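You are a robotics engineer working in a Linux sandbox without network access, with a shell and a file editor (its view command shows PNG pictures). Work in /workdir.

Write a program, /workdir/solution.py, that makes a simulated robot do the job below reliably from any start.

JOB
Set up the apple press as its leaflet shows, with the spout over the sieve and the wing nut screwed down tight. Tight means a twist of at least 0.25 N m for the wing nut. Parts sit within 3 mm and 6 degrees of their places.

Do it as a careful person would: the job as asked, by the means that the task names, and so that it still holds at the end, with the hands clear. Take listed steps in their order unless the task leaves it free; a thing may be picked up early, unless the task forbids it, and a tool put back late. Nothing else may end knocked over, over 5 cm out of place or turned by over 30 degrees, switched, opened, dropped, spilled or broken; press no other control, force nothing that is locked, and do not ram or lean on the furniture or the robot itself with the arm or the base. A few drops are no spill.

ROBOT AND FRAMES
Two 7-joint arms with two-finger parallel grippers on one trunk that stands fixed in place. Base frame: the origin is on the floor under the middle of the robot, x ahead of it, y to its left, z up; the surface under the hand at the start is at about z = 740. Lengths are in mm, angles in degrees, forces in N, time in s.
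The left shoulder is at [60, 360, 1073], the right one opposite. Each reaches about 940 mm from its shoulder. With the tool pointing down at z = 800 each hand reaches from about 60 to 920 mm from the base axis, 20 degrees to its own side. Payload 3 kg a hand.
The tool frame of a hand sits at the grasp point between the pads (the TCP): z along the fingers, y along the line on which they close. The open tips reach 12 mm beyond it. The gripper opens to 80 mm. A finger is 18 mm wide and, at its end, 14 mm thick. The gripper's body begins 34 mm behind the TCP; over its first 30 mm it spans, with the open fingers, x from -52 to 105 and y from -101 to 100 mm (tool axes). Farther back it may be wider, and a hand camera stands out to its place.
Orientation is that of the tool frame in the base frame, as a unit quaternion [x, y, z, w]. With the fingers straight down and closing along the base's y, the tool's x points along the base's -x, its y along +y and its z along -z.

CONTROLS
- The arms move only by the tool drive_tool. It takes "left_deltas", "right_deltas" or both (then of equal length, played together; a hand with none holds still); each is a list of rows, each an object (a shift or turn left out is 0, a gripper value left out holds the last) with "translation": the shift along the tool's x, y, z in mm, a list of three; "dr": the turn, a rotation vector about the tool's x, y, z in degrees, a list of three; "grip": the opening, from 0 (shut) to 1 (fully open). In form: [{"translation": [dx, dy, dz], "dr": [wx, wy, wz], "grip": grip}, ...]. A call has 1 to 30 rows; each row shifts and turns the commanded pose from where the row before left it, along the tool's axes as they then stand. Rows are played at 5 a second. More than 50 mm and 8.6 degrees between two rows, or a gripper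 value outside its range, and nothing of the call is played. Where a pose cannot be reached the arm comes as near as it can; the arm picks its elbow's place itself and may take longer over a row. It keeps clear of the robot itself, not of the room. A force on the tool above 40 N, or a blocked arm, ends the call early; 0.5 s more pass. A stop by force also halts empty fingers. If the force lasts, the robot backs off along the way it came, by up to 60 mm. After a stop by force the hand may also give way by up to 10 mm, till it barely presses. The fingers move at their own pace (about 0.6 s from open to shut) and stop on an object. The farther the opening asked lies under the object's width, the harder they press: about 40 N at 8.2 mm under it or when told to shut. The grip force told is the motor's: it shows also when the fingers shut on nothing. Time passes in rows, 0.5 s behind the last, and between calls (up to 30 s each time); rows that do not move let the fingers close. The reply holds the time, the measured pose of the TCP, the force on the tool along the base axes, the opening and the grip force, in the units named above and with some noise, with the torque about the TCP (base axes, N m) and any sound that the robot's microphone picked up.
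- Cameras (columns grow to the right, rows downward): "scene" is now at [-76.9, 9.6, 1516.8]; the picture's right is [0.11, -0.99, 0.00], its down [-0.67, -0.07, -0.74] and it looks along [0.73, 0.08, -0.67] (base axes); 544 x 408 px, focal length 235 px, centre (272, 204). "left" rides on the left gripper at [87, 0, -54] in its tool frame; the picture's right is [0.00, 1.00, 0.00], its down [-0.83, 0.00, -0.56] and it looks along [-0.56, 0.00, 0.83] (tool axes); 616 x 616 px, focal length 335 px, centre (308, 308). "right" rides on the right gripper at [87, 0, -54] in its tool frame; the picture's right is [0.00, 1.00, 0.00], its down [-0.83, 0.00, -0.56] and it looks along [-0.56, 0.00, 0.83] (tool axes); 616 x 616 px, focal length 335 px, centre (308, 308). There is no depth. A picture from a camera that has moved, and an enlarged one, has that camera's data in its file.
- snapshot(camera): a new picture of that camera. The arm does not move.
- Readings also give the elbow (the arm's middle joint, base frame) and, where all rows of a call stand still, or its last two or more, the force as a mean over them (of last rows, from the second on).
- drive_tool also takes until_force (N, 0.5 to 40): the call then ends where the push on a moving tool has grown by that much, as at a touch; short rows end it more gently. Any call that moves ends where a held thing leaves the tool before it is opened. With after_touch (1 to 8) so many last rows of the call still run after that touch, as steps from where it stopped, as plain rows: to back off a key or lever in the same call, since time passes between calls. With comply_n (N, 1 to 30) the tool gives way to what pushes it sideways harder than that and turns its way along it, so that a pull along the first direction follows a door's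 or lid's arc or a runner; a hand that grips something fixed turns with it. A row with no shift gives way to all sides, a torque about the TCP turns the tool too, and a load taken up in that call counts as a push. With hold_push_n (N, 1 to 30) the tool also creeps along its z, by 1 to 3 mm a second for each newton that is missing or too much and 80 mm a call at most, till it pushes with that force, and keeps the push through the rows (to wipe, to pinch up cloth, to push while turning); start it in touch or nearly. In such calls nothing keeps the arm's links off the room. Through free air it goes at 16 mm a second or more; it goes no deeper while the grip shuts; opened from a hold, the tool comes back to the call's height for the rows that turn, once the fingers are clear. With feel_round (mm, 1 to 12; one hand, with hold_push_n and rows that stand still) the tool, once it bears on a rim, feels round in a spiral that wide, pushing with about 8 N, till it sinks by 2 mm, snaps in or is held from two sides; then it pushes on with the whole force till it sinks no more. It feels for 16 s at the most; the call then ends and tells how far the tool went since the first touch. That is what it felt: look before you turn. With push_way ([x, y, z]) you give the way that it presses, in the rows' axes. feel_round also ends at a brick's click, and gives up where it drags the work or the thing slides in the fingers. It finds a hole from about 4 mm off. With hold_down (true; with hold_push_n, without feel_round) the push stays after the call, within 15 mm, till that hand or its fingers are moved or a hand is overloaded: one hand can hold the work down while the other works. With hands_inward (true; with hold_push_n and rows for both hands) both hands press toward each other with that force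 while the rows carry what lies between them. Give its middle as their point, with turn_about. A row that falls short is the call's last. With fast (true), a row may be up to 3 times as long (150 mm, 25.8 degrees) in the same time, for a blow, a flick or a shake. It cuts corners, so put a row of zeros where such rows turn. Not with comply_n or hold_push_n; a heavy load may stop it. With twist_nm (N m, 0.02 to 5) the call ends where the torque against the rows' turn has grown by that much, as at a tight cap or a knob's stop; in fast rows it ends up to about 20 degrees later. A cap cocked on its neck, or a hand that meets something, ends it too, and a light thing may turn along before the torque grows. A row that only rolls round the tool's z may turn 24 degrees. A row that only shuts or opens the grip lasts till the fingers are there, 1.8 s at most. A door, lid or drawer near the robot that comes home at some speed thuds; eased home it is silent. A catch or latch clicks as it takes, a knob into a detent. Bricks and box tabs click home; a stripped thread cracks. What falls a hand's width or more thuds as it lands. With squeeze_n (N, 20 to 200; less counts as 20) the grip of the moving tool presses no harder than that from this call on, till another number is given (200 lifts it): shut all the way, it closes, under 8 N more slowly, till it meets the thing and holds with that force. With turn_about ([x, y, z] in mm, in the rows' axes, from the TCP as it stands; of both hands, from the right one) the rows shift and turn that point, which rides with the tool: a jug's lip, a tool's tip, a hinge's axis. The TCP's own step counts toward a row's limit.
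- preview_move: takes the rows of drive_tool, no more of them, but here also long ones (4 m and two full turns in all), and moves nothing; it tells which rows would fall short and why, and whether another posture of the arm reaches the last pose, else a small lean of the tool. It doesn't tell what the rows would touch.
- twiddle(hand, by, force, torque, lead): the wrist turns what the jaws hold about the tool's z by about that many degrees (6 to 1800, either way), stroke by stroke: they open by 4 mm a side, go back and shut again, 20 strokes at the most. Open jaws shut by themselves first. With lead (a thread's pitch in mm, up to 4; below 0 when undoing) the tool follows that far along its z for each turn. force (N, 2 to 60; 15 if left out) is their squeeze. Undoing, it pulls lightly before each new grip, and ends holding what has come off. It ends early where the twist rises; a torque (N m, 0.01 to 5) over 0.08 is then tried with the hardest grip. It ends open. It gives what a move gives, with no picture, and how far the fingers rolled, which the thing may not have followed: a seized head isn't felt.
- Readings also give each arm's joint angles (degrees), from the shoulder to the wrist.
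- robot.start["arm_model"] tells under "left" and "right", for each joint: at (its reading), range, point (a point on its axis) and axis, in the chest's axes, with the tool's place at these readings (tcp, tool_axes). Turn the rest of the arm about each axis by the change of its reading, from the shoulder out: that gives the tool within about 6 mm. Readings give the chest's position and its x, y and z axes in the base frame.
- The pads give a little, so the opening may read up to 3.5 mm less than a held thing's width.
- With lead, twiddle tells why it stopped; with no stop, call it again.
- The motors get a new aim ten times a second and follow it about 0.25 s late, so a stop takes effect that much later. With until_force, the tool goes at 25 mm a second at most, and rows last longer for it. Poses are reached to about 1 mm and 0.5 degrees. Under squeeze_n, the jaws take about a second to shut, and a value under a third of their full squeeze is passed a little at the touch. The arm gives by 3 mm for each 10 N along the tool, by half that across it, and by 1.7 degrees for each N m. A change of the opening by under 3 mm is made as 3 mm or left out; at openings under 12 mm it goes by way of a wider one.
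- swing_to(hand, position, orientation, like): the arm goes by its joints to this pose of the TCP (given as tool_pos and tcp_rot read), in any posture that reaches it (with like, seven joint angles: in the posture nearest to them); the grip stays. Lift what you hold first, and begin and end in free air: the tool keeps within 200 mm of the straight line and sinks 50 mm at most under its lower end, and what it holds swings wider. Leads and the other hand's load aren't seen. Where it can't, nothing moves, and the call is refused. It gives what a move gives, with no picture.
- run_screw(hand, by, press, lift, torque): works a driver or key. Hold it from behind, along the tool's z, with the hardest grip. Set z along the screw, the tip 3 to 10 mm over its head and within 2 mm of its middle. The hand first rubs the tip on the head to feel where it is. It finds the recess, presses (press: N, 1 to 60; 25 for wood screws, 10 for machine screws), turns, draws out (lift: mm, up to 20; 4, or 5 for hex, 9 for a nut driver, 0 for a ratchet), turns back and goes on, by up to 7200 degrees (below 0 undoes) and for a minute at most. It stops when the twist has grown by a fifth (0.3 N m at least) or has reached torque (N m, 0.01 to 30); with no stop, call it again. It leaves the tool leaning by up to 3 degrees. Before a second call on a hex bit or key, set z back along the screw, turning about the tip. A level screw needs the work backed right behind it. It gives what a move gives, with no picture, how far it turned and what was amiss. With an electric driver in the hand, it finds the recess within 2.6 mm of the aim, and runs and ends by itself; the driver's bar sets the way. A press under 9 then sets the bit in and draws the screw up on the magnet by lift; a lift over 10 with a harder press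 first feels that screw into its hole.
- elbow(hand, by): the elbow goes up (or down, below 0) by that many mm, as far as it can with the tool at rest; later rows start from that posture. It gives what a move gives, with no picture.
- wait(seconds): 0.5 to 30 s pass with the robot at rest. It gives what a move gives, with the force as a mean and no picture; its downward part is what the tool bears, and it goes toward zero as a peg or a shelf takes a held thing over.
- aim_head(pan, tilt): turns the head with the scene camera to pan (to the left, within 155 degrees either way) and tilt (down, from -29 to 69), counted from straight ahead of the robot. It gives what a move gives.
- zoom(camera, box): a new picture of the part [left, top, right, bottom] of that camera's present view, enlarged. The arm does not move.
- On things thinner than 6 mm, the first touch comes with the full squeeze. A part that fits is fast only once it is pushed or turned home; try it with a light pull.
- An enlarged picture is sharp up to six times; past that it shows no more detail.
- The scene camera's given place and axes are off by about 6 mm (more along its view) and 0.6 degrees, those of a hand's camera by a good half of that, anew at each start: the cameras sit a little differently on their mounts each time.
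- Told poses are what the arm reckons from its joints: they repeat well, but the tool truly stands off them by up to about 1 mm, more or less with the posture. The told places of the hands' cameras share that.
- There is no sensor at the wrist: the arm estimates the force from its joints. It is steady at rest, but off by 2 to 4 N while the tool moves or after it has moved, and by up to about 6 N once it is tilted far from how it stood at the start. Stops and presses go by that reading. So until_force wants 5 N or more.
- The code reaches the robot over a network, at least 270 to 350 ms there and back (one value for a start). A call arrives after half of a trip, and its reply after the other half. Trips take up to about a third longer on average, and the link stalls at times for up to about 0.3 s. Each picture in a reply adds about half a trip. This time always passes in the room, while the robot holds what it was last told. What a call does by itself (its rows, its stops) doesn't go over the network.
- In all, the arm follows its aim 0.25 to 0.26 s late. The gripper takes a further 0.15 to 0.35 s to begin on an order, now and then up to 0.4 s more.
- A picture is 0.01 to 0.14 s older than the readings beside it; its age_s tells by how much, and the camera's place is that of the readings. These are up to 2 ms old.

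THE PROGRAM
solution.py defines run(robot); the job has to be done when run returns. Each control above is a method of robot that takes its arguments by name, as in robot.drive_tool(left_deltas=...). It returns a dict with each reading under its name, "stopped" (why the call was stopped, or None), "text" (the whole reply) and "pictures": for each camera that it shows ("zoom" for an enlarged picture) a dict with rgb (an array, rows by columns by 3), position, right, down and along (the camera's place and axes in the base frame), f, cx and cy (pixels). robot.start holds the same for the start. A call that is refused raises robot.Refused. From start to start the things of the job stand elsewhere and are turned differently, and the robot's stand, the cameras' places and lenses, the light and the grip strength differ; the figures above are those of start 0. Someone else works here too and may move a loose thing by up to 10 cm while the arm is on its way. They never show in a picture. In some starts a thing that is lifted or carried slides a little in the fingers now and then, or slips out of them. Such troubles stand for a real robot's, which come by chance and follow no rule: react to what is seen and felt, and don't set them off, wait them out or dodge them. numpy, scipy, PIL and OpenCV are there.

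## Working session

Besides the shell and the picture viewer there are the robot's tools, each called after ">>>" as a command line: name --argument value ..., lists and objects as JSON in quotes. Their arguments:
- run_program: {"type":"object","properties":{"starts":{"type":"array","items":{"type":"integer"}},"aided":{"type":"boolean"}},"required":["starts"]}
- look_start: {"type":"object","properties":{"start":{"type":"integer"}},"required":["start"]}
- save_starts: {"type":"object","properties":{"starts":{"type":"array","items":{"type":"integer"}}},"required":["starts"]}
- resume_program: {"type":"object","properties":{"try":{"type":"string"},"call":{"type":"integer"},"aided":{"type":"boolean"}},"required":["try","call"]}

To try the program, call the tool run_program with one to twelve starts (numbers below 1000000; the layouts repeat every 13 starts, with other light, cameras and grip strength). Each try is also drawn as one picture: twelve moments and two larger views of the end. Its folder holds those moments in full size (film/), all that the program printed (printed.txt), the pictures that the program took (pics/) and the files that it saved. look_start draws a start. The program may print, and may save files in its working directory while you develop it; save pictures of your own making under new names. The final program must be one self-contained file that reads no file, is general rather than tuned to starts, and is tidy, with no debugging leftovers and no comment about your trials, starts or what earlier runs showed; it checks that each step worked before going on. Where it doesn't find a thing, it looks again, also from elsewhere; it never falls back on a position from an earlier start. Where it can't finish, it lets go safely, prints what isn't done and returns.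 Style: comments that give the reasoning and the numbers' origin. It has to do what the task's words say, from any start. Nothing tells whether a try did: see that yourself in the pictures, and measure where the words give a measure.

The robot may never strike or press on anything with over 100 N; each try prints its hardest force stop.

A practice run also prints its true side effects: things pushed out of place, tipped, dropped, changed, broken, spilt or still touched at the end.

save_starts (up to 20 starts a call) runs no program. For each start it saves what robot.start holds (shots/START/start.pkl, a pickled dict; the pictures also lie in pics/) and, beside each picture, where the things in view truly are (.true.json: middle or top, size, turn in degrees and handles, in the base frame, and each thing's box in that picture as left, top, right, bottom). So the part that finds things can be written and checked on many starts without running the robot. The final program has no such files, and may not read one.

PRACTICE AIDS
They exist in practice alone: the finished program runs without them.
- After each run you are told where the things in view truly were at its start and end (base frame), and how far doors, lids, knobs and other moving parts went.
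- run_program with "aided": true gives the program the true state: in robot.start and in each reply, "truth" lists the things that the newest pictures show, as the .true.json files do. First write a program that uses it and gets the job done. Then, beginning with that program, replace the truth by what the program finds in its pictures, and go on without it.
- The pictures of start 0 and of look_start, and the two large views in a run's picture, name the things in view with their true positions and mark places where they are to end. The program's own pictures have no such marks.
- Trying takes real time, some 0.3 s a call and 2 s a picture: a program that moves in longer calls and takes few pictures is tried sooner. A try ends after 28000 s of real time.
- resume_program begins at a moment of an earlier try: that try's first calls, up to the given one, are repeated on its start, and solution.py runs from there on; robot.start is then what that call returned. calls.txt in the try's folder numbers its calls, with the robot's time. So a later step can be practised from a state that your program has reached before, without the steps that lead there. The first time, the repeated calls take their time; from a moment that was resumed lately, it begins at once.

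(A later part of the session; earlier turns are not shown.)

```bash
cd /workdir; wc -l src/*.py; cat src/g_job.py
```

```text
   224 src/a_geom.py
   111 src/b_shapes.py
    54 src/c_kinds.py
   429 src/d_vision.py
   201 src/e_arm.py
   291 src/f_plan.py
   847 src/g_job.py
  2157 total
# ======================================================================================
# The job, in three layers: moving and looking, planning, and handling.
# ======================================================================================
def aim(target, bearing, elevation, distance, flipped=False):
    """The tool's pose at which its camera looks at the target along this bearing, and down by this elevation.
    With the fingers straight down, the camera looks down by 55.8 degrees."""
    if flipped:
        T = turn((bearing + 180) * EZ) @ turn((180 - elevation - 55.8) * EY) @ DOWN
    else:
        T = turn(bearing * EZ) @ turn((elevation - 55.8) * EY) @ DOWN
    camera = T @ CAMERA
    return shift(*(np.array(target) - camera[:3, 2] * distance - camera[:3, 3])) @ T


def table_views(arm):
    """Two looks at the arm's half of the table from the robot's side, and two from straight above its far part."""
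    s = arm.sign
    return [aim((700, s * 420, TABLE_Z), 0, 75, 450), aim((700, s * 120, TABLE_Z), -s * 15, 75, 450),
            aim((800, s * 100, TABLE_Z), s * 20, 90, 450, True), aim((830, s * 400, TABLE_Z), s * 20, 90, 450, True)]


Shot = namedtuple("Shot", "picture tool opening")
Move = namedtuple("Move", "cost arm thing grasp source goal")  # source, goal: the part's pose before and after
NUT_SEAT = 247.2  # the plate's top above the table
TOUCH = 7.0  # N; the force reading wanders by up to 4
SEEN = 0.45  # a thing is there if this share of its edges is found
BAG_TILT = 50.0  # a bag that is held by its ends can be brought so near to upright before the gripper's body is down


def by_its_ends(thing, grasp):
    return thing.kind is BAG and abs(grasp.pose[2, 1]) > 0.9


class Scene:
    """What is known of the table, and the moves that keep it known."""

    def __init__(self, robot):
        self.link = Link(robot)
        self.arms = [Arm(self.link, side) for side in ("left", "right")]
        self.things, self.built = [], []  # built: the parts in their places, in the order of the steps
        self.stand = self.top = None
        self.clutter = np.zeros((1, 3))

    def press(self):
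        """The parts of the finished press."""
        return [Thing(step.kind, self.stand.pose @ step.place) for step in STEPS]

    def room(self, without=None, finished=False):
        """What is in the way; if asked, with the finished press."""
        things = self.things + (self.press() if finished else [])
        return Room(np.vstack([self.clutter] + [t.points for t in things if t is not without and t.pose is not None]), self.top)

    def known(self):
        return [(t.kind.shape, t.pose) for t in self.things if t.pose is not None]

    def near(self, pose, without=None):
        """The things that may hide something at this pose."""
        return [(t.kind.shape, t.pose) for t in self.things
                if t is not without and t.pose is not None and norm(t.pose[:2, 3] - pose[:2, 3]) < 250]

    def loose(self):
        return [t for t in self.things if t is not self.stand and t not in self.built]

    def travel(self, arm, goal, opening=None):
        for other in self.arms:
            if other is not arm and norm(difference(other.home, other.pose)) > 10:
                self.follow_route(other, other.home)
        self.follow_route(arm, goal, opening)

    def follow_route(self, arm, goal, opening=None):
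        load = apply(arm.grip, arm.held.kind.shape.skin[::4]) if arm.held else None
        way = find_route(arm, arm.pose, arm.reading("joint angles")[6], goal, max(opening or 0, arm.opening),
                         self.room(arm.held), load)
        if way is None:
            raise Trouble(f"the {arm.side} hand has no free way")
        stopped = arm.drive(way, 25 if arm.held else 45, opening=opening, rest=1)  # gently with a load
        if stopped:
            raise Trouble(f"the {arm.side} hand was stopped on its way: {stopped}")
        if norm(difference(goal, arm.pose)) > 12:
            raise Trouble(f"the {arm.side} hand fell short")
        if goal is arm.home and not arm.held and arm.drift > 15:
            arm.regain_posture()
        elif goal[2, 3] > TABLE_Z + TIP_Z:
            arm.raise_elbow()

    def shoot(self, arm, points=None):
        """A picture by the hand's camera, enlarged to these points if there are any."""
        if points is None:
            picture = self.link.call("snapshot", camera=arm.side)["pictures"][arm.side]
        else:
            lens = self.link.robot.start["pictures"][arm.side]
            local = apply(inv(arm.pose @ arm.mount), points)
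            pixels = local[:, :2] / local[:, 2:] * lens["f"] + (lens["cx"], lens["cy"])
            size = len(lens["rgb"])
            side = int(np.clip(np.ptp(pixels, axis=0).max() + 40, size / 4, size))
            left, top = np.clip((pixels.min(0) + pixels.max(0) - side) / 2, 0, size - side).astype(int).tolist()
            picture = self.link.call("zoom", camera=arm.side, box=[left, top, left + side, top + side])["pictures"]["zoom"]
        camera = pose_of([picture["right"], picture["down"], picture["along"]], picture["position"])
        return Shot(picture, camera @ inv(CAMERA), arm.opening)

    @staticmethod
    def view_of(arm, shot):
        return hand_view(shot.picture, shift(*arm.offset) @ shot.tool, arm.mount, shot.opening)

    def look(self, arm):
        return self.view_of(arm, self.shoot(arm))

    def visit(self, arm, poses, points=None):
        """Yields a shot from each of these poses that the hand can get to."""
        for pose in poses:
            try:
                self.travel(arm, pose)
            except Trouble:
                continue
            if points is not None:
                self.link.call("wait", seconds=0.5)  # an enlarged picture would show the arm still settling
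            yield self.shoot(arm, points)

    def survey(self):
        """Finds the stand, calibrates both hand cameras on it, and finds the parts and what else is in the way."""
        for arm in self.arms:
            arm.drive([raised(arm.pose, arm.home[2, 3] - arm.pose[2, 3]), arm.home])
        shots = []
        for aside in (0, -70):
            for arm in self.arms:
                shots += [(arm, shot) for shot in self.visit(arm, shift(aside, aside * arm.sign) @ table_views(arm))]
            views = [self.view_of(*shot) for shot in shots]
            found = detect(STAND, views, table_map(views), [], 1, together=1, rise=5)
            if found:
                break
        else:
            raise Trouble("the stand was not found")
        self.stand = Thing(STAND, flat_pose(*found[0][:2, 3], TABLE_Z, yaw_of(found[0])))
        self.things = [self.stand] + [Thing(kind) for kind in PARTS for _ in range(kind.count)]
        for arm in self.arms[::-1]:
            self.calibrate(arm, [shot for taker, shot in shots if taker is arm])
        views = [self.view_of(*shot) for shot in shots]
        self.top = table_map(views)
        for kind in PARTS:
            poses = detect(kind, views, self.within_reach(), self.known(), kind.count)
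            for thing, pose in zip([t for t in self.things if t.kind is kind], poses):
                thing.pose = pose
        for thing in self.things:
            if thing.pose is None:
                self.search(thing)
        self.clutter = clutter(views, self.top, self.known())

    def calibrate(self, arm, wide_shots):
        """Looks at the stand from four sides.  A camera that is off its told place would see it move."""
        middle = apply(self.stand.pose, (-30, 0, 60))
        poses = [aim(middle, arm.sign * bearing, elevation, distance)
                 for bearing, elevation, distance in ((40, 70, 360), (-20, 56, 380), (-90, 60, 380), (-140, 80, 360))]
        shots, offsets = list(wide_shots), []
        for shot in self.visit(arm, poses, self.stand.points):
            shots.append(shot)
            offsets.append(arm.pose[:3, 3] - shot.tool[:3, 3])
        arm.offset = np.mean(offsets or [arm.offset], 0)
        arm.mount, arm.stand, share = calibrate([(self.view_of(arm, shot), shift(*arm.offset) @ shot.tool)
                                                 for shot in shots], self.stand.pose)
        if share < 0.5:
            raise Trouble(f"the {arm.side} camera could not be calibrated")
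        self.stand.pose = arm.stand

    def within_reach(self):
        """The cells of the table on which a part may lie: the arms reach 940."""
        far = np.min([norm(grid(*AREA) - arm.shoulder[:2]) for arm in self.arms], 0)
        return self.top & (far < 960).reshape(self.top.shape)

    def look_around(self, spot, points=None):
        """The nearer arm, and up to four of its views of a spot from different sides, enlarged to the points if any."""
        target = np.r_[spot[:2], TABLE_Z + (120 if norm(spot[:2] - self.stand.pose[:2, 3]) < 120 else 30)]
        arm = min(self.arms, key=lambda a: norm(a.shoulder - target))
        bearing = heading(target - arm.shoulder)
        sides = [(-65, 62), (0, 62), (65, 62), (0, 90), (35, 50), (-35, 50), (0, 45)]
        poses = [aim(target, bearing + aside, elevation, 370, elevation == 90) for aside, elevation in sides]
        return arm, [self.view_of(arm, shot) for shot in itertools.islice(self.visit(arm, poses, points), 4)]

    def find_at(self, kind, spot, views, last_seen):
        """Looks for a part in views of a spot: as it was last seen, resting nearby, in its place, then lying anyhow.
        Returns its pose, or None."""
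        known, nearby = self.known(), self.top & (norm(grid(*AREA) - spot[:2]) < 200).reshape(self.top.shape)
        guesses = ([] if last_seen is None else [last_seen]) + detect(kind, views, nearby, known, 1)
        guesses += [t.pose for t in self.press()[len(self.built):][:1] if t.kind is kind and norm((t.middle - spot)[:2]) < 150]
        found = [(None, 0.0)] + [settle(kind, T, views, known) for T in guesses]
        # A right pose is borne out by 0.7 or more, a wrong one seldom by 0.55.
        for tilts, enough in (((0, 22.5), 0.7), (np.arange(45, 181, 22.5), 0.6)):
            if max(merit for _, merit in found) < enough:
                found.append(find_fallen(kind, views, spot, known, tilts))
        pose, merit = max(found, key=lambda entry: entry[1])
        return pose if merit > SEEN else None

    def confirm(self, thing, pose):
        """Checks a find in enlarged views, which also tell a thing from its like turned over: by the edges found, less
        those missed.  Returns the arm that saw it, or None."""
        kind, known = thing.kind, self.known()
        arm, views = self.look_around(apply(pose, kind.shape.middle), 1.4 * Thing(kind, pose).points - 0.4 * apply(pose, kind.shape.middle))
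        found = [settle(kind, T, views, known) for T in spun(kind, pose, [0 * EX, 180 * pose[:3, 0], 180 * pose[:3, 1]]) if views]
        found = [(edge_count(kind.shape, T, views) * (merit - SEEN), T) for T, merit in found if merit > SEEN]
        thing.pose = max(found, key=lambda entry: entry[0], default=(0, None))[1]
        return arm if found else None

    def search(self, thing):
        """Looks for a part where it was last seen, then wherever its colour shows.  Returns the arm that saw it."""
        spots, tried = [] if thing.pose is None else [thing.middle], []
        last_seen, thing.pose = thing.pose, None  # it is no longer in the way there
        for wide in (False, True):
            if wide:
                views = [self.view_of(arm, shot) for arm in self.arms for shot in self.visit(arm, table_views(arm))]
                spots = [apply(T, thing.kind.shape.middle) for T in
                         likely_places(thing.kind, views, self.within_reach(), self.known(), 3)] + [self.stand.middle]
            for spot in spots:
                if all(norm((spot - other)[:2]) > 60 for other in tried):
                    tried.append(spot)
                    views = self.look_around(spot)[1]
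                    pose = self.find_at(thing.kind, spot, views, None if wide else last_seen) if len(views) > 1 else None
                    arm = pose is not None and self.confirm(thing, pose)
                    if arm:
                        return arm
        raise Trouble(f"a {thing.kind.name} was not found")


class Planner(Scene):
    """Chooses hands, grasps and moves.  A cost of 1 is about that of a strained posture or a narrow gap."""

    def __init__(self, robot):
        super().__init__(robot)
        self.mishaps = Counter()  # by arm and grasp

    @contextmanager
    def supposing(self, things):
        """Lets plans be made as if only these things were there."""
        real, self.things = self.things, things
        try:
            yield
        finally:
            self.things = real

    def over_stand(self, thing):
        """Whether a loose part lies where the press is built."""
        local = apply(inv(self.stand.pose), thing.points)
        return ((local[:, 2] > 17) & ((norm(local[:, :2]) < 85) | (norm(local[:, :2] - (RING_X, 0)) < 45))).any()

    def lift_for(self, thing):
        """How far a part has to go straight up: over the spindle's tip, if it lies on the press."""
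        if norm((thing.middle - self.stand.pose[:3, 3])[:2]) > 70:
            return LOOK_HEIGHT
        return max(LOOK_HEIGHT, TABLE_Z + TIP_Z + 25 - thing.points[:, 2].min())

    def rate(self, arm, thing, grasps, poses, lift, room):
        """Moves that have the hand on a thing at the best of these poses, one for each grasp."""
        return [Move(cost + 0.4 * self.mishaps[arm, id(grasp)] ** 2, arm, thing, grasp, T, T)
                for grasp, cost, T in zip(grasps, *rate_grasps(arm, grasps, poses, lift, room))]

    def departures(self, arm, thing, table=GRASPS):
        return self.rate(arm, thing, table[thing.kind.name], turns_of(thing.kind, thing.pose), self.lift_for(thing), self.room())

    def arrivals(self, arm, thing, step, grasps):
        pose = raised(arm.stand @ step.place, step.drop)
        return self.rate(arm, thing, grasps, turns_of(thing.kind, pose), step.over - step.drop, self.room(thing))

    @staticmethod
    def joined(starts, ends):
        """The moves from each start to the end with the same grasp."""
        return [a._replace(cost=a.cost + b.cost + a.grasp.cost, goal=b.goal) for a, b in zip(starts, ends)]

    @staticmethod
    def cheapest(moves):
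        return min((m for m in moves if m and np.isfinite(m.cost)), key=lambda m: m.cost, default=None)

    @staticmethod
    def best_few(moves, number=5):
        return sorted((m for m in moves if np.isfinite(m.cost)), key=lambda m: m.cost + m.grasp.cost)[:number]

    def free_spots(self, thing, arms, elsewhere):
        """Places on the table with room for a thing, the handiest for these arms first."""
< truncated lines 285-569 >
                raise Trouble(f"a {name} is not seen in the fingers")
            held_as, end = arm.grasp._replace(pose=inv(arm.grip)), raised(goal, step.drop)
            if norm(difference(held_as.pose, arm.grasp.pose)) > 5 and not self.cheapest(
                    self.rate(arm, thing, [held_as], [end], step.over - step.drop, self.room(thing))):
                raise Trouble(f"a {name} has slid too far in the fingers")

        self.travel(arm, tool_at(step.over, passing))
        check_grip()
        if arm.drive([tool_at(step.over, passing), tool_at(step.entry, passing), tool_at(step.entry)], until_force=TOUCH):
            raise Trouble(f"a {name} met something on its way down")
        for miss in np.vstack([(0, 0), arc(1.0, count=4), arc(2.0, 22, 382, 8)]):
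            check_grip()
            arm.drive([shift(*miss) @ tool_at(step.entry)], rest=1)
            before, height = np.inf, step.entry
            while height < before - 20:  # what was stopped after a good way has only rubbed
                arm.drive([shift(*miss) @ tool_at(step.drop or -2.5)], until_force=TOUCH)
                before, height = height, (arm.pose @ arm.grip - goal)[2, 3]
                if height < step.drop + 1.5:
                    return
            arm.drive([raised(arm.pose, step.entry - height)], speed=10, rest=1)
        raise Trouble(f"a {name} would not go in")

    @staticmethod
    def let_go(arm, pose, lift, back=0.0):
        """Opens the fingers, and leaves the thing at this pose: along the fingers, then upward."""
        arm.held.pose, arm.held, back = pose, None, back or arm.grasp.back
        arm.drive([], opening=min(max(opening_for(arm.grasp), arm.opening + 6), FULL_OPENING), rest=2)
        if arm.drive([backed(arm.pose, back, height) for height in (0, lift)], until_force=TOUCH):
            raise Trouble("the fingers caught on something")

    def lay_down(self, arm, pose):
        """Sets the held thing on the table, with the hand as planned: one that has slid settles as it is let go."""
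        thing, tool = arm.held, pose @ arm.grasp.pose
        self.travel(arm, raised(tool, 45))
        self.measure_grip(arm)
        planned, held = (apply(T, thing.kind.shape.skin)[:, 2].min() for T in (pose, tool @ arm.grip))
        arm.drive([raised(tool, planned - held - 2.5)], until_force=TOUCH)
        if by_its_ends(thing, arm.grasp) and tilt_of(pose) < BAG_TILT + 5:
            pose = self.stand_up(arm)
            self.let_go(arm, pose, LOOK_HEIGHT)
        else:
            self.let_go(arm, arm.pose @ arm.grip, LOOK_HEIGHT)
        self.see_resting(arm, thing, pose, 10)

    @staticmethod
    def stand_up(arm):
        """A bag that stands on the edge of its bottom would fall back, as it balances at a tilt of about 33 degrees.
        The fingers open, and the upper one draws it on round that edge.  Returns the pose that the bag is left in."""
        bag = Thing(BAG, arm.pose @ arm.grip)
        arm.drive([], opening=FULL_OPENING, rest=2)
        edge = shift(*bag.points[bag.points[:, 2].argmin()])
        tip = max(apply(arm.pose, [(0, side * FULL_OPENING / 2, 12) for side in (1, -1)]), key=lambda point: point[2])
        axis = unit(np.cross(bag.pose[:3, 2], EZ))
        turns = [edge @ turn(angle * axis) @ inv(edge) for angle in np.linspace(0, tilt_of(bag.pose), 9)]
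        # The fingertip rises a little off its circle, so that it never wedges the bag against the table.
        arm.drive([shift(*apply(T, tip) - tip + 0.6 * k * EZ) @ arm.pose for k, T in enumerate(turns)], until_force=2 * TOUCH)
        upright = turns[-1] @ bag.pose
        return raised(upright, TABLE_Z - upright[2, 3])

    def drag(self, move):
        arm, thing, tool = move.arm, move.thing, self.approach(move)
        pull = shift(*(move.goal - move.source)[:3, 3])
        if thing.fallen and apply(tool, 12 * EZ)[2] < thing.points[:, 2].max():  # the fingertips are beside it
            arm.drive([tool, pull @ tool], until_force=2 * TOUCH)
        elif arm.drive([raised(tool, -14)], until_force=TOUCH):
            arm.drive([pull @ arm.pose], 8, 3, hold_push_n=6, push_way=(-arm.pose[2, :3]).tolist())
        else:
            raise Trouble(f"the fingers did not meet a {thing.kind.name}")
        thing.pose = move.goal
        arm.drive([raised(arm.pose, self.lift_for(thing))], speed=20, rest=1)
        self.see_resting(arm, thing, thing.pose, 25)

    def see_resting(self, arm, thing, pose, within):
        """Finds a thing that was just left on the table at about this pose."""
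        thing.pose, share = locate(thing.kind, pose, [self.look(arm)], within, 2 * within, self.near(pose, thing))
        if share < 0.6 or lean_of(thing.kind, pose) > 5:
            self.search(thing)

    @staticmethod
    def misfit(arm, pose, step):
        """How far a part is from its place, as a share of the 3 mm and 6 degrees that the task allows."""
        miss, middle = inv(arm.stand @ step.place) @ pose, step.kind.shape.middle
        turned = wrap(yaw_of(miss), step.kind.period) if step.kind not in (BEAKER, SIEVE, CAGE, PLATE, NUT) else 0
        return max(norm(apply(miss, middle) - middle) / 3, abs(turned) / 6, tilt_of(miss) / 6)

    def in_place(self, arm, pose, step):
        """A little is left for the error of measuring.  A bag that has sunk into the cage is trued up afterwards."""
        return pose is not None and self.misfit(arm, pose, step) < (2.5 if step.drop else 0.87)

    def measured(self, thing, views):
        """The pose of a part on the press, or None if it isn't seen.
        A block that has slid lengthwise still fits on its long edges, so the best fit round about is tried, too."""
        others = self.near(thing.pose, thing)
        expected, best = (fit(thing.kind.shape, T, views, (2, 2, 0.7, 1, 1, 3), others)
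                          for T in (thing.pose, locate(thing.kind, thing.pose, views, 14, 12, others)[0]))
        pose, share = best if best[1] > expected[1] + 0.05 else expected
        return pose if share > SEEN else None

    def accept(self, arm, thing, pose):
        """Counts the next step as done if the part, seen at this pose, is in its place."""
        step = STEPS[len(self.built)]
        if thing.kind is not step.kind or not self.in_place(arm, pose, step):
            return False
        self.built.append(thing)
        self.mishaps.clear()
        for hand in self.arms:
            hand.margin = ARM_MARGIN
        self.checks = 4 if thing.kind is BAG else 0
        return True

    def true_up(self):
        """Landing in the light pan may kick the first bag outward, and no finger fits beside it.  So the cage is taken
        by its empty side, slid against the bag by all its play, and brought back to the middle."""
        (cage, bag), (cage_step, bag_step) = self.built[-2:], STEPS[len(self.built) - 2:][:2]
        arm, views = self.look_around(cage.middle, cage.points)
        misfit = 0.0
        for thing, step in ((cage, cage_step), (bag, bag_step)):
            pose = self.measured(thing, views)
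            if pose is not None:
                thing.pose, misfit = pose, max(misfit, self.misfit(arm, pose, step))
        self.checks = self.checks - 1 if misfit > 0.62 else 0
        move = self.checks and self.cheapest(m for hand in self.arms for m in self.departures(hand, cage))
        if not move:
            self.checks = 0
            if misfit > 0.95:
                self.built.pop()  # it has to come out again
            return
        miss = (bag.middle - apply(arm.stand @ bag_step.place, BAG.shape.middle)) * (1, 1, 0)
        self.move, arm = move, move.arm
        self.close_on(move)
        centred = shift(*(arm.stand - cage.pose)[:2, 3]) @ cage.pose
        for goal in (shift(*-3.2 * unit(miss)) @ centred, centred):  # the cage has 2.8 of play, and the arm gives a little
            arm.drive([goal @ inv(arm.grip)], speed=2, rest=2)
        self.let_go(arm, centred, self.lift_for(cage))

    def advance(self):
        """Does the next move."""
        self.move = None
        for arm in self.arms:
            if arm.drift > 60:
                self.travel(arm, arm.home)
        if self.checks and [t.kind for t in self.built[-2:]] == [CAGE, BAG]:
            self.true_up()
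            return
        if len(self.built) == len(STEPS):
            self.screw()
            return
        step = STEPS[len(self.built)]
        move, final = self.plan(step)
        self.move, arm, thing = move, move.arm, move.thing
        if not move.grasp.width:
            self.drag(move)
        elif not final:
            self.take(move)
            self.lay_down(arm, move.goal)
        else:
            self.take(move)
            goal = raised(move.goal, -step.drop)
            self.put(arm, goal, step)
            if step.kind is NUT:  # it is held from the side, with one finger under its wing
                self.let_go(arm, goal, 0, BACK_OFF)
            else:
                self.let_go(arm, goal, step.over - step.drop)
            if not self.accept(arm, thing, self.measured(thing, [self.look(arm)])):
                raise Trouble(f"a {step.kind.name} does not seem to be in its place")

    def recover(self):
        """After a trouble: empties the hands, and looks again at the part that was handled and at the press."""
        for arm in self.arms:
            thing = arm.held
            if thing and not arm.holding:
                thing.pose, arm.held = arm.pose @ arm.grip, None
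            elif thing:
                move = self.plan_landing(Move(0.0, arm, thing, arm.grasp, arm.pose @ inv(arm.grasp.pose), None))
                self.lay_down(arm, move.goal if move else self.move.source)
        for thing in self.loose():
            if thing.pose is None or self.move and thing is self.move.thing:
                self.accept(self.search(thing), thing, thing.pose)
        self.inspect()

    def inspect(self):
        """Looks whether the parts that lie open on the press are still in their places.  One that is found
        elsewhere counts as loose again, and so do those of the later steps."""
        if not self.built:
            return
        arm, views = self.look_around(self.stand.pose[:3, 3], np.vstack([t.points for t in self.built] + [self.stand.points]))
        for k, (thing, step) in enumerate(zip(self.built, STEPS)):
            place = thing.pose
            shown, whole = (edge_count(thing.kind.shape, place, views, hiding) for hiding in (self.near(place, thing), ()))
            if shown > 0.5 * whole and not self.in_place(arm, self.measured(thing, views), step):
                try:
                    if not self.in_place(self.search(thing), thing.pose, step):
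                        del self.built[k:]
                        return
                except Trouble:
                    print(f"A {thing.kind.name} can't be made out on the press, but is nowhere else.")
                thing.pose = place

    def screw(self):
        """Runs the nut down with the half-open fingers as a spanner on its wings."""
        nut = self.built[-1]
        seat = self.stand.pose[2, 3] + NUT_SEAT

        def tool_at(arm, yaw, height):
            return flat_pose(*arm.stand[:2, 3], nut.pose[2, 3] + height, yaw) @ DOWN

        options = [(arm.chain.postures(tool_at(arm, yaw, 62)[None])[1][0], arm, yaw)
                   for arm in self.arms for yaw in yaw_of(nut.pose) + np.array([0, 180])]
        _, arm, yaw = min(options, key=lambda option: option[0])
        self.travel(arm, tool_at(arm, yaw, 62), 42)
        for _ in range(20):  # 10 mm at a pitch of 1.75 make twelve half turns
            if arm.free_roll[1] > 180:
                arm.roll(-180)
            expected = tool_at(arm, yaw_of(arm.pose @ DOWN), 0) @ DOWN
            pose, share = locate(NUT, expected, [self.look(arm)], 0, 90, self.near(expected, nut), rise=1.5)
            if share < SEEN:
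                raise Trouble("the nut is not seen on the spindle")
            nut.pose = pose
            yaw = yaw_of(expected) + wrap(yaw_of(nut.pose) - yaw_of(expected), 180)
            if abs(yaw - yaw_of(expected)) > 15:
                arm.drive([tool_at(arm, yaw, 62)])
            if arm.drive([tool_at(arm, yaw_of(arm.pose @ DOWN), 26)], until_force=TOUCH):
                raise Trouble("the fingers met the nut's wings")
            near_seat = nut.pose[2, 3] < seat + 2
            tight = arm.roll(arm.free_roll[0], 8 if near_seat else 24, twist_nm=0.42) and self.feels_tight(arm)
            arm.roll(-45)  # back to the middle between the wings
            arm.drive([raised(arm.pose, 36)])
            if tight:
                if nut.pose[2, 3] > seat + 4:
                    raise Trouble("the nut binds above its seat")
                self.tight = True
                return
        raise Trouble("the nut does not get tight")

    @staticmethod
    def feels_tight(arm):
        """Turns on by small steps until the twist is plain at rest.  Its reading wanders by 0.2 N m."""
        for _ in range(8):
            arm.roll(2, rest=1)
            if arm.reading("ft_torque")[2] > 0.55:
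                return True
        return False

    def assemble(self):
        """Moves on until the nut is tight.  Gives up when the same trouble comes a fifth time at one step."""
        troubles, shaken = Counter(), False
        for _ in range(6 * len(STEPS)):
            try:
                if shaken:
                    self.recover()
                shaken = False
                self.advance()
            except Trouble as trouble:
                shaken = True
                troubles[len(self.built), str(trouble)] += 1
                if max(troubles.values()) == 5:
                    raise
                print(f"Looking again: {trouble}.")
                if self.move:
                    self.mishaps[self.move.arm, id(self.move.grasp)] += 1
            if self.tight:
                return
        raise Trouble("too many moves were needed")

    def withdraw(self):
        """Leaves the hands empty and clear.  What is still held is lowered until it rests, and let go there."""
        for arm in sorted(self.arms, key=lambda a: not a.held):
            try:
                if arm.held and arm.holding:
                    arm.drive([raised(arm.pose, TABLE_Z - arm.pose[2, 3])], until_force=TOUCH)
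                    self.let_go(arm, arm.pose @ arm.grip, LOOK_HEIGHT)
                arm.held = None
                self.follow_route(arm, arm.home)
            except Trouble as trouble:
                print(f"While withdrawing: {trouble}.")


def run(robot):
    job = Job(robot)
    try:
        job.survey()
        job.assemble()
        print("The press is set up and the nut is tight.")
    except Trouble as trouble:
        undone = [f"placing a {step.kind.name}" for step in STEPS[len(job.built):]] + ["tightening the nut"]
        print(f"Giving up: {trouble}. Not done: {', '.join(undone)}.")
    job.withdraw()
```

```bash
cd /workdir; cat src/a_geom.py src/b_shapes.py src/c_kinds.py
```

```text
import itertools
from collections import Counter, namedtuple
from contextlib import contextmanager
from functools import cached_property

import cv2
import numpy as np
from scipy import ndimage
from scipy.spatial import cKDTree
from scipy.spatial.transform import Rotation

# ======================================================================================
# Geometry.  Lengths in mm, angles in degrees, poses as 4 x 4 matrices.
# ======================================================================================
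EX, EY, EZ = np.eye(3)
SAME = np.eye(4)


def norm(v):
    return np.linalg.norm(v, axis=-1)


def unit(v):
    return v / np.maximum(norm(v), 1e-9)[..., None]


def wrap(angle, period=360.0):
    return (angle + period / 2) % period - period / 2


def pose_of(axes, position=(0.0, 0.0, 0.0)):
    """The pose with these x, y and z axes, which need not be quite square."""
    T = np.eye(4)
    T[:3, :3] = Rotation.from_matrix(np.array(axes, float).T).as_matrix()
    T[:3, 3] = position
    return T


def shift(x=0.0, y=0.0, z=0.0):
    T = np.eye(4)
    T[:3, 3] = x, y, z
    return T


def turn(rotvec):
    T = np.eye(4)
    T[:3, :3] = cv2.Rodrigues(np.radians(rotvec).astype(float))[0]
    return T


def inv(T):
    return np.linalg.inv(T)


def apply(T, points):
    return np.asarray(points, float) @ T[:3, :3].T + T[:3, 3]


def rotvec_of(T):
    return Rotation.from_matrix(T[..., :3, :3]).as_rotvec(degrees=True)


def heading(v):
    return float(np.degrees(np.arctan2(v[1], v[0])))


def yaw_of(T):
    return heading(T[:3, 0])


def tilt_of(T):
    return float(np.degrees(np.arccos(np.clip(T[2, 2], -1, 1))))


def flat_pose(x, y, z, yaw):
    return shift(x, y, z) @ turn(yaw * EZ)


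def raised(T, by):
    return shift(z=by) @ T


def nudged(T, step):
    """T shifted by step[:3] and turned by step[3:] about its own origin, along the outer axes."""
    out = turn(step[3:]) @ T
    out[:3, 3] = T[:3, 3] + step[:3]
    return out


def difference(A, B):
    """The step that nudges B onto A."""
    return np.r_[A[:3, 3] - B[:3, 3], rotvec_of(A @ inv(B))]


def arc(radius, start=0.0, end=360.0, count=24):
    a = np.radians(np.linspace(start, end, count, endpoint=end - start < 360))
    return np.c_[np.cos(a), np.sin(a)] * radius


def rectangle(x0, x1, y0, y1):
    return np.array([[x0, y0], [x1, y0], [x1, y1], [x0, y1]], float)


def span(half, step):
    """Values from -half to half, with 0 among them."""
    return np.arange(-(half // step), half // step + 1) * step


def grid(*axes):
    return np.stack(np.meshgrid(*axes, indexing="ij"), -1).reshape(-1, len(axes)).astype(float)


class Shape:
    """A rigid thing: convex solids (what hides), points on them (what is in the way), edges (what is seen).

    An edge sample is a point, the edge's direction, the normals of the two faces that meet there, the
    radius by which the edge is rounded, and a flag for a drawn line.  The point is on the rounding's axis.
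    """

    def __init__(self):
        self.solids = []
        self.skin = np.zeros((0, 3))
        self.edges = np.zeros((0, 14))

    @cached_property
    def middle(self):
        return (self.skin.min(0) + self.skin.max(0)) / 2

    @cached_property
    def radius(self):
        return norm(self.skin - self.middle).max()

    def solid(self, outline, z0, z1, T=SAME):
        """A prism over a convex, anticlockwise outline."""
        side = np.roll(outline, -1, 0) - outline
        normals = np.vstack([unit(np.c_[side[:, 1], -side[:, 0], np.zeros(len(side))]), -EZ, EZ])
        offsets = np.r_[(normals[:-2, :2] * outline).sum(1), -z0, z1]
        rim = np.vstack([np.linspace(p, p + s, int(norm(s) / 5) + 1, endpoint=False) for p, s in zip(outline, side)])
        inner = grid(*[np.arange(low + 4, high - 2, 8) for low, high in zip(outline.min(0), outline.max(0))])
        inner = inner[(inner @ normals[:-2, :2].T < offsets[:-2]).all(1)]
        layers = [(rim, z) for z in np.linspace(z0, z1, int((z1 - z0) / 12) + 2)] + [(inner, z0), (inner, z1)]
        self.skin = np.vstack([self.skin] + [apply(T, np.c_[flat, np.full(len(flat), z)]) for flat, z in layers])
        normals = normals @ T[:3, :3].T
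        self.solids.append((normals, offsets + normals @ T[:3, 3]))
        return self

    def tube(self, inner, outer, z0, z1, start=0.0, end=360.0, count=16, T=SAME):
        """A round wall as a ring of convex pieces."""
        angles = np.linspace(start, end, count + 1)
        for a, b in zip(angles, angles[1:]):
            self.solid(np.vstack([arc(outer, a, b, 3), arc(inner, a, b, 2)[::-1]]), z0, z1, T)
        return self

    def edge(self, points, along, face_a, face_b, rounding=0.0, T=SAME, drawn=False):
        vectors = [np.broadcast_to(v, points.shape) @ T[:3, :3].T for v in (along, face_a, face_b)]
        rows = np.hstack([apply(T, points), *vectors, np.tile([rounding, drawn], (len(points), 1))])
        self.edges = np.vstack([self.edges, rows])
        return self

    def line(self, p, q, face_a, face_b, rounding=0.0, T=SAME, step=3.0, drawn=False):
        p, q = np.array(p, float), np.array(q, float)
        count = max(2, int(norm(q - p) / step))
        points = p + np.outer((np.arange(count) + 1) / (count + 1), q - p)
        return self.edge(points, unit(q - p), face_a, face_b, rounding, T, drawn)

    def circle(self, radius, z, up=1, out=1, rounding=0.0, start=0.0, end=360.0, T=SAME, step=3.0):
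        """The rim between a level face (facing up or down) and a round wall (facing out or in).
        The crease at a wall's foot shows as a lower rim would."""
        count = max(8, int(np.radians(end - start) * radius / step))
        radial = np.c_[arc(1.0, start, end, count), np.zeros(count)]
        points = radial * (radius - out * rounding) + (z - up * rounding) * EZ
        return self.edge(points, np.cross(EZ, radial), up * EZ, out * radial, rounding, T)

    def rod(self, radius, z0, z1, step=3.0, start=0.0, end=359.9):
        """The outline of a round wall: three edges that are all rounding."""
        normals = np.c_[arc(1.0, start, end, 4), np.zeros(4)]
        for face_a, face_b in zip(normals, normals[1:]):
            self.line(z0 * EZ, z1 * EZ, face_a, face_b, radius, step=step)
        return self

    def slab(self, outline, z0, z1, rounding=0.0, T=SAME, bottom=True, step=3.0):
        """A convex prism with all its edges."""
        self.solid(outline, z0, z1, T)
        side = np.roll(outline, -1, 0) - outline
        normals = unit(np.c_[side[:, 1], -side[:, 0], np.zeros(len(side))])
        before = np.roll(normals, 1, 0)
        inward = (normals + before) / (1 + (normals * before).sum(1, keepdims=True))
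        core = np.c_[outline, np.zeros(len(outline))] - rounding * inward
        low, high = (z0 + rounding) * EZ, (z1 - rounding) * EZ
        for p, q, normal, last in zip(core, np.roll(core, -1, 0), normals, before):
            self.line(p + high, q + high, EZ, normal, rounding, T, step)
            self.line(p + low, p + high, last, normal, rounding, T, step)
            if bottom:
                self.line(p + low, q + low, -EZ, normal, rounding, T, step)
        return self

    @cached_property
    def planes(self):
        """The normals and offsets of all faces, and where each solid's faces begin."""
        normals, offsets = zip(*self.solids)
        return np.vstack(normals).T, np.concatenate(offsets), np.cumsum([0] + [len(o) for o in offsets[:-1]])

    def hides(self, T, points, eye, slack=0.4):
        """Which of the points are hidden from the eye by this shape, standing at T and shrunk by slack."""
        back = inv(T)
        local, eye = apply(back, points), apply(back, eye)
        sight = unit(eye - local)
        hidden = norm(np.cross(self.middle - eye, sight)) < self.radius if self.solids else np.zeros(len(points), bool)
        if hidden.any():
            normals, offsets, first = self.planes
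            start = (local + 2.0 * sight)[hidden]  # 2 mm off the point, so that an edge is not hidden by its own faces
            rate = (eye - start) @ normals
            at = (offsets - slack - start @ normals) / np.where(np.abs(rate) < 1e-9, 1e-9, rate)
            enter = np.maximum.reduceat(np.where(rate < 0, at, 0.0), first, 1)
            leave = np.minimum.reduceat(np.where(rate >= 0, at, 1.0), first, 1)
            hidden[hidden] = (np.maximum(enter, 0.0) < np.minimum(leave, 1.0)).any(1)
        return hidden

    def distance(self, T, points):
        """A lower bound of each point's distance from this shape standing at T; below 0 inside it."""
        normals, offsets, first = self.planes
        return np.maximum.reduceat(apply(inv(T), points) @ normals - offsets, first, 1).min(1)


# ======================================================================================
# The things.  All sizes were measured in enlarged pictures of the hand cameras.
# Each part's origin is on its bottom, on the line where the spindle will be.
# ======================================================================================
TABLE_Z = 740.0
TIP_Z = 266.0  # the spindle's tip above the table
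RING_X = -102.8  # the beaker's ring; the stand's x axis runs from it to the spindle


def stand_shape():
    s = Shape().solid(rectangle(-150, 90, -85, 85), 0, 18).solid(arc(45), 18, 73).solid(arc(57.75), 73.2, 80)
    s.solid(arc(6, count=8), 80, TIP_Z).rod(6, 100, 190, step=5)
    for p, q, normal in (((-134, -83), (74, -83), -EY), ((-134, 83), (74, 83), EY),
                         ((-148, -69), (-148, 69), -EX), ((88, -69), (88, 69), EX)):
        s.line((*p, 16), (*q, 16), EZ, normal, 2, step=6).line((*p, 5.6), (*q, 5.6), -EZ, normal, 2, step=9)
    s.circle(57.75, 80, step=4).circle(57.75, 73.2, up=-1, step=6)
    ring = dict(T=shift(RING_X), step=5)
    s.circle(28.75, 23.2, out=-1, **ring).circle(32, 23.2, **ring)
    return s.circle(32, 18, up=-1, **ring).circle(28.75, 18, up=-1, out=-1, **ring)


def beaker_shape():
    s = Shape().tube(25.7, 28, 0, 50).solid(arc(26), 0, 3.5).circle(28, 50).circle(25.7, 50, out=-1).circle(28, 3.5, step=5)
    s.rod(28, 4, 46, step=8)
    s.solids = []  # glass hides nothing
    return s


def sieve_shape():
    s = Shape().tube(21, 29, 17.5, 27).solid(arc(23.5), 0, 17.5).rod(23.5, 2, 12)
    return s.circle(29, 25.8).circle(29, 17.5, up=-1).circle(21, 24.7, out=-1).circle(23.5, 0, up=-1, step=5)


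def pan_shape():
    """The spout points along x."""
    s = Shape().tube(73.5, 76.7, 0, 20.8, 9, 351, 20).solid(arc(75), 0, 3.2).solid(arc(9, count=12), 0, 22.4)
    wall = dict(start=12, end=348, step=5)
    s.circle(76.9, 20.5, rounding=1.5, **wall).circle(73.4, 20.8, out=-1, **wall)
    s.circle(76.6, 0, up=-1, rounding=1.2, **wall).circle(73.4, 3.1, up=-1, out=-1, **wall)
    s.circle(9.2, 22.5, rounding=1.2).circle(6.2, 22.4, out=-1, step=2).circle(9.2, 3.1, up=-1, step=2).rod(9.2, 5, 21, step=4)
    s.solid(rectangle(74, 98.5, -12, 12), 0, 3.2).line((98, -12, 0.3), (98, 12, 0.3), -EZ, EX, step=1.5)
    for sign in (1, -1):
        s.solid(rectangle(74, 98.5, sign * 10.5 - 1.5, sign * 10.5 + 1.5), 0, 21)
        for y, outward in ((sign * 12, sign * EY), (sign * 9, -sign * EY)):
            s.line((77, y, 21), (98.5, y, 21), EZ, outward, step=2).line((98.5, y, 3), (98.5, y, 21), EX, outward, step=2)
        s.line((77, sign * 12, 0.6), (98.5, sign * 12, 0.6), -EZ, sign * EY)
    lug = np.array([(64.3, 3), (73.5, 3), (73.5, 13), (67.3, 13), (64.3, 6.5)])
    for angle in (45, 135, 225, 315):  # the lugs that centre the cage
        s.slab(lug, -4, 4, 0, turn(angle * EZ) @ turn(90 * EX), step=2)
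    return s


def cage_shape():
    s = Shape()
    for angle in range(0, 360, 18):
        s.slab(rectangle(55, 62, -7.7, 7.7), 0, 80, 1.0, turn(angle * EZ), bottom=False, step=4)
    # The slats' upright edges lie too close together to tell apart; their tops and the hoops remain.
    s.edges = s.edges[np.abs(s.edges[:, 5]) < 0.5]
    for z in (8.5, 19, 60.5, 72):
        radial = np.c_[arc(1.0, count=50), np.zeros(50)]
        s.edge(63.4 * radial + z * EZ, np.cross(EZ, radial), radial, radial)
    return s


def bag_shape():
    """Half a round, bulging along y.  The cloth has lumps of a millimetre, so the exact place comes from
    the red zigzag seam on top."""
    s = Shape().tube(13, 52.5, 0, 72, 2, 178, 8).rod(52.3, 5, 67, 4, 9, 171)
    s.solids = Shape().tube(15, 49.5, 3, 69, 6, 174, 6).solids
    for z, up in ((72, 1), (0, -1)):
        s.circle(52.2, z, up, 1, 5, 12, 168, step=4).circle(12, z, up, -1, 5, 50, 130, step=2)
        for sign in (1, -1):
            s.line((sign * 17, 7, z - 5 * up), (sign * 46, 7, z - 5 * up), up * EZ, -EY, 5, step=4)
    for sign in (1, -1):
        s.line((sign * 46.7, 6.7, 5), (sign * 46.7, 6.7, 67), sign * EX, -EY, 5, step=4)
    seam = np.c_[arc(1.0, 22.5, 157.5, 24) * np.tile([[34], [30]], (12, 1)), np.full(24, 72)]
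    for p, q in zip(seam, seam[1:]):
        s.line(p, q, EZ, EZ, step=1.5, drawn=True)
    return s


def board_shape():
    """Half a round, bulging along y, with a batten on top."""
    s = Shape().tube(7.5, 53.8, 0, 14, 1, 179, 8).slab(rectangle(-34, 34, 21.2, 37.3), 10, 32, 1.8, bottom=False)
    s.circle(53.8, 13.7, start=5, end=175).circle(53.8, 0, up=-1, start=5, end=175, step=5)
    s.circle(7.1, 13.7, out=-1, start=20, end=160, step=2)
    for sign in (1, -1):
        s.line((sign * 9, 0.9, 13.7), (sign * 53, 0.9, 13.7), EZ, -EY).line((sign * 9, 1.2, 0), (sign * 53, 1.2, 0), -EZ, -EY)
    return s


def block_shape():
    return Shape().slab(rectangle(-42, 42, -10, 10), 0, 20, 1.35, step=2.5)


def plate_shape():
    s = Shape().solid(arc(38), 0, 5).solid(arc(15, count=16), 0, 18.5).solid(arc(13.5, count=16), 0, 20)
    s.circle(38, 5).circle(36, 7, step=6).circle(38, 0, up=-1).circle(15.8, 18.9, step=2)
    return s.circle(6.6, 20, out=-1, step=1.5)


def nut_shape():
    """The wings spread along x."""
    s = Shape().solid(arc(15, count=16), 0, 30).circle(14.7, 0, up=-1, step=2).circle(13.8, 29.8, step=2).rod(15, 0, 7)
    wing = np.array([(14, 6.9), (40, 16), (40, 40), (26.2, 40), (14, 29.1)])
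    for angle in (0, 180):
        s.slab(wing, -3.6, 3.6, 1.0, turn(angle * EZ) @ turn(90 * EX), step=2.5)
    s.edges = s.edges[(norm(s.edges[:, :2]) > 16.5) | (s.edges[:, 12] != 1.0)]  # the wings' roots are in the hub
    return s


# A kind of thing.  `rest` is its pose when it lies on the table, `period` the turn after which it looks the
# same (0: round).  `colour` bounds its redness, blueness and lightness (logarithms, against the table's green);
# that colour is looked for in the level cut at the height `cut`.
Kind = namedtuple("Kind", "name count shape rest period colour cut")
BROWN = ((0.33, -0.32, -0.7), (0.62, 0.0, 0.6))
RED = ((0.58, -0.02, -0.8), (1.5, 0.3, 0.6))
STAND = Kind("stand", 1, stand_shape(), SAME, 360, BROWN, 15)
PAN = Kind("drip pan", 1, pan_shape(), SAME, 360, RED, 12)
CAGE = Kind("cage", 1, cage_shape(), SAME, 18, ((0.17, -0.35, -0.8), (0.46, 0.0, 0.8)), 45)
BAG = Kind("pulp bag", 2, bag_shape(), SAME, 360, ((0.09, -0.18, 0.1), (0.29, 0.2, 1.2)), 45)
BOARD = Kind("half-moon board", 2, board_shape(), SAME, 360, BROWN, 10)
BLOCK = Kind("block", 4, block_shape(), SAME, 180, ((0.17, -0.3, -0.1), (0.39, 0.04, 0.9)), 12)
PLATE = Kind("pressure plate", 1, plate_shape(), SAME, 0, ((0.08, 0.1, -1.2), (0.22, 0.27, -0.05)), 5)
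NUT = Kind("wing nut", 1, nut_shape(), shift(z=15) @ turn(-90 * EX) @ shift(z=-20), 360, RED, 15)
SIEVE = Kind("sieve", 1, sieve_shape(), SAME, 0, ((0.08, -1.2, -0.3), (0.4, -0.2, 0.9)), 23)
BEAKER = Kind("beaker", 1, beaker_shape(), SAME, 0, ((-0.06, 0.035, 0.08), (0.14, 0.2, 0.8)), 4)
# Large things come first, so that a piece of one isn't taken for a small thing of the same colour.
PARTS = (PAN, CAGE, BAG, BOARD, BLOCK, PLATE, NUT, SIEVE, BEAKER)
TABLE_COLOUR = ((-0.08, -0.05, -0.9), (0.085, 0.075, 0.4))
LEAFLET_COLOUR = ((0.06, -0.05, -0.1), (0.26, 0.2, 1.3))
LEAFLET_SHAPE = Shape().solid(np.array([(-96.5, 0), (96.5, 0), (0, 265)]), -210, 210, turn(90 * EX))  # a tent of card


def lean_of(kind, T):
    """By how much a thing is tilted from the way it rests on the table."""
    return tilt_of(T @ inv(kind.rest))


def righted(kind, T):
    """Of the poses in which a thing looks as at T, the one that is tilted least."""
    flips = {BLOCK.name: [angle * EX for angle in (90, 180, 270)], CAGE.name: [180 * EX], NUT.name: [180 * EZ]}
    about = shift(*kind.shape.middle)
    alike = [T] + [T @ about @ turn(flip) @ inv(about) for flip in flips.get(kind.name, ())]
    return min(alike, key=lambda pose: lean_of(kind, pose))


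def slant(kind, T):
    """How far a thing is from resting as it should."""
    return lean_of(kind, righted(kind, T))


FALLEN = 25.0  # a thing that slants by more has fallen over; the nut rocks by 16 between its wings
TIPS = np.array([SAME] + [turn((x, y, 0)) for x, y in arc(3.0, count=72)])


def toppled(kind, T):
    """The attitude that a thing tips into from T: it goes the way that lowers its centre most."""
    points = kind.shape.skin - kind.shape.skin.mean(0)
    for _ in range(40):
        tries = TIPS @ T
        T = tries[(points @ tries[:, 2, :3].T).min(0).argmax()]
    return T
```

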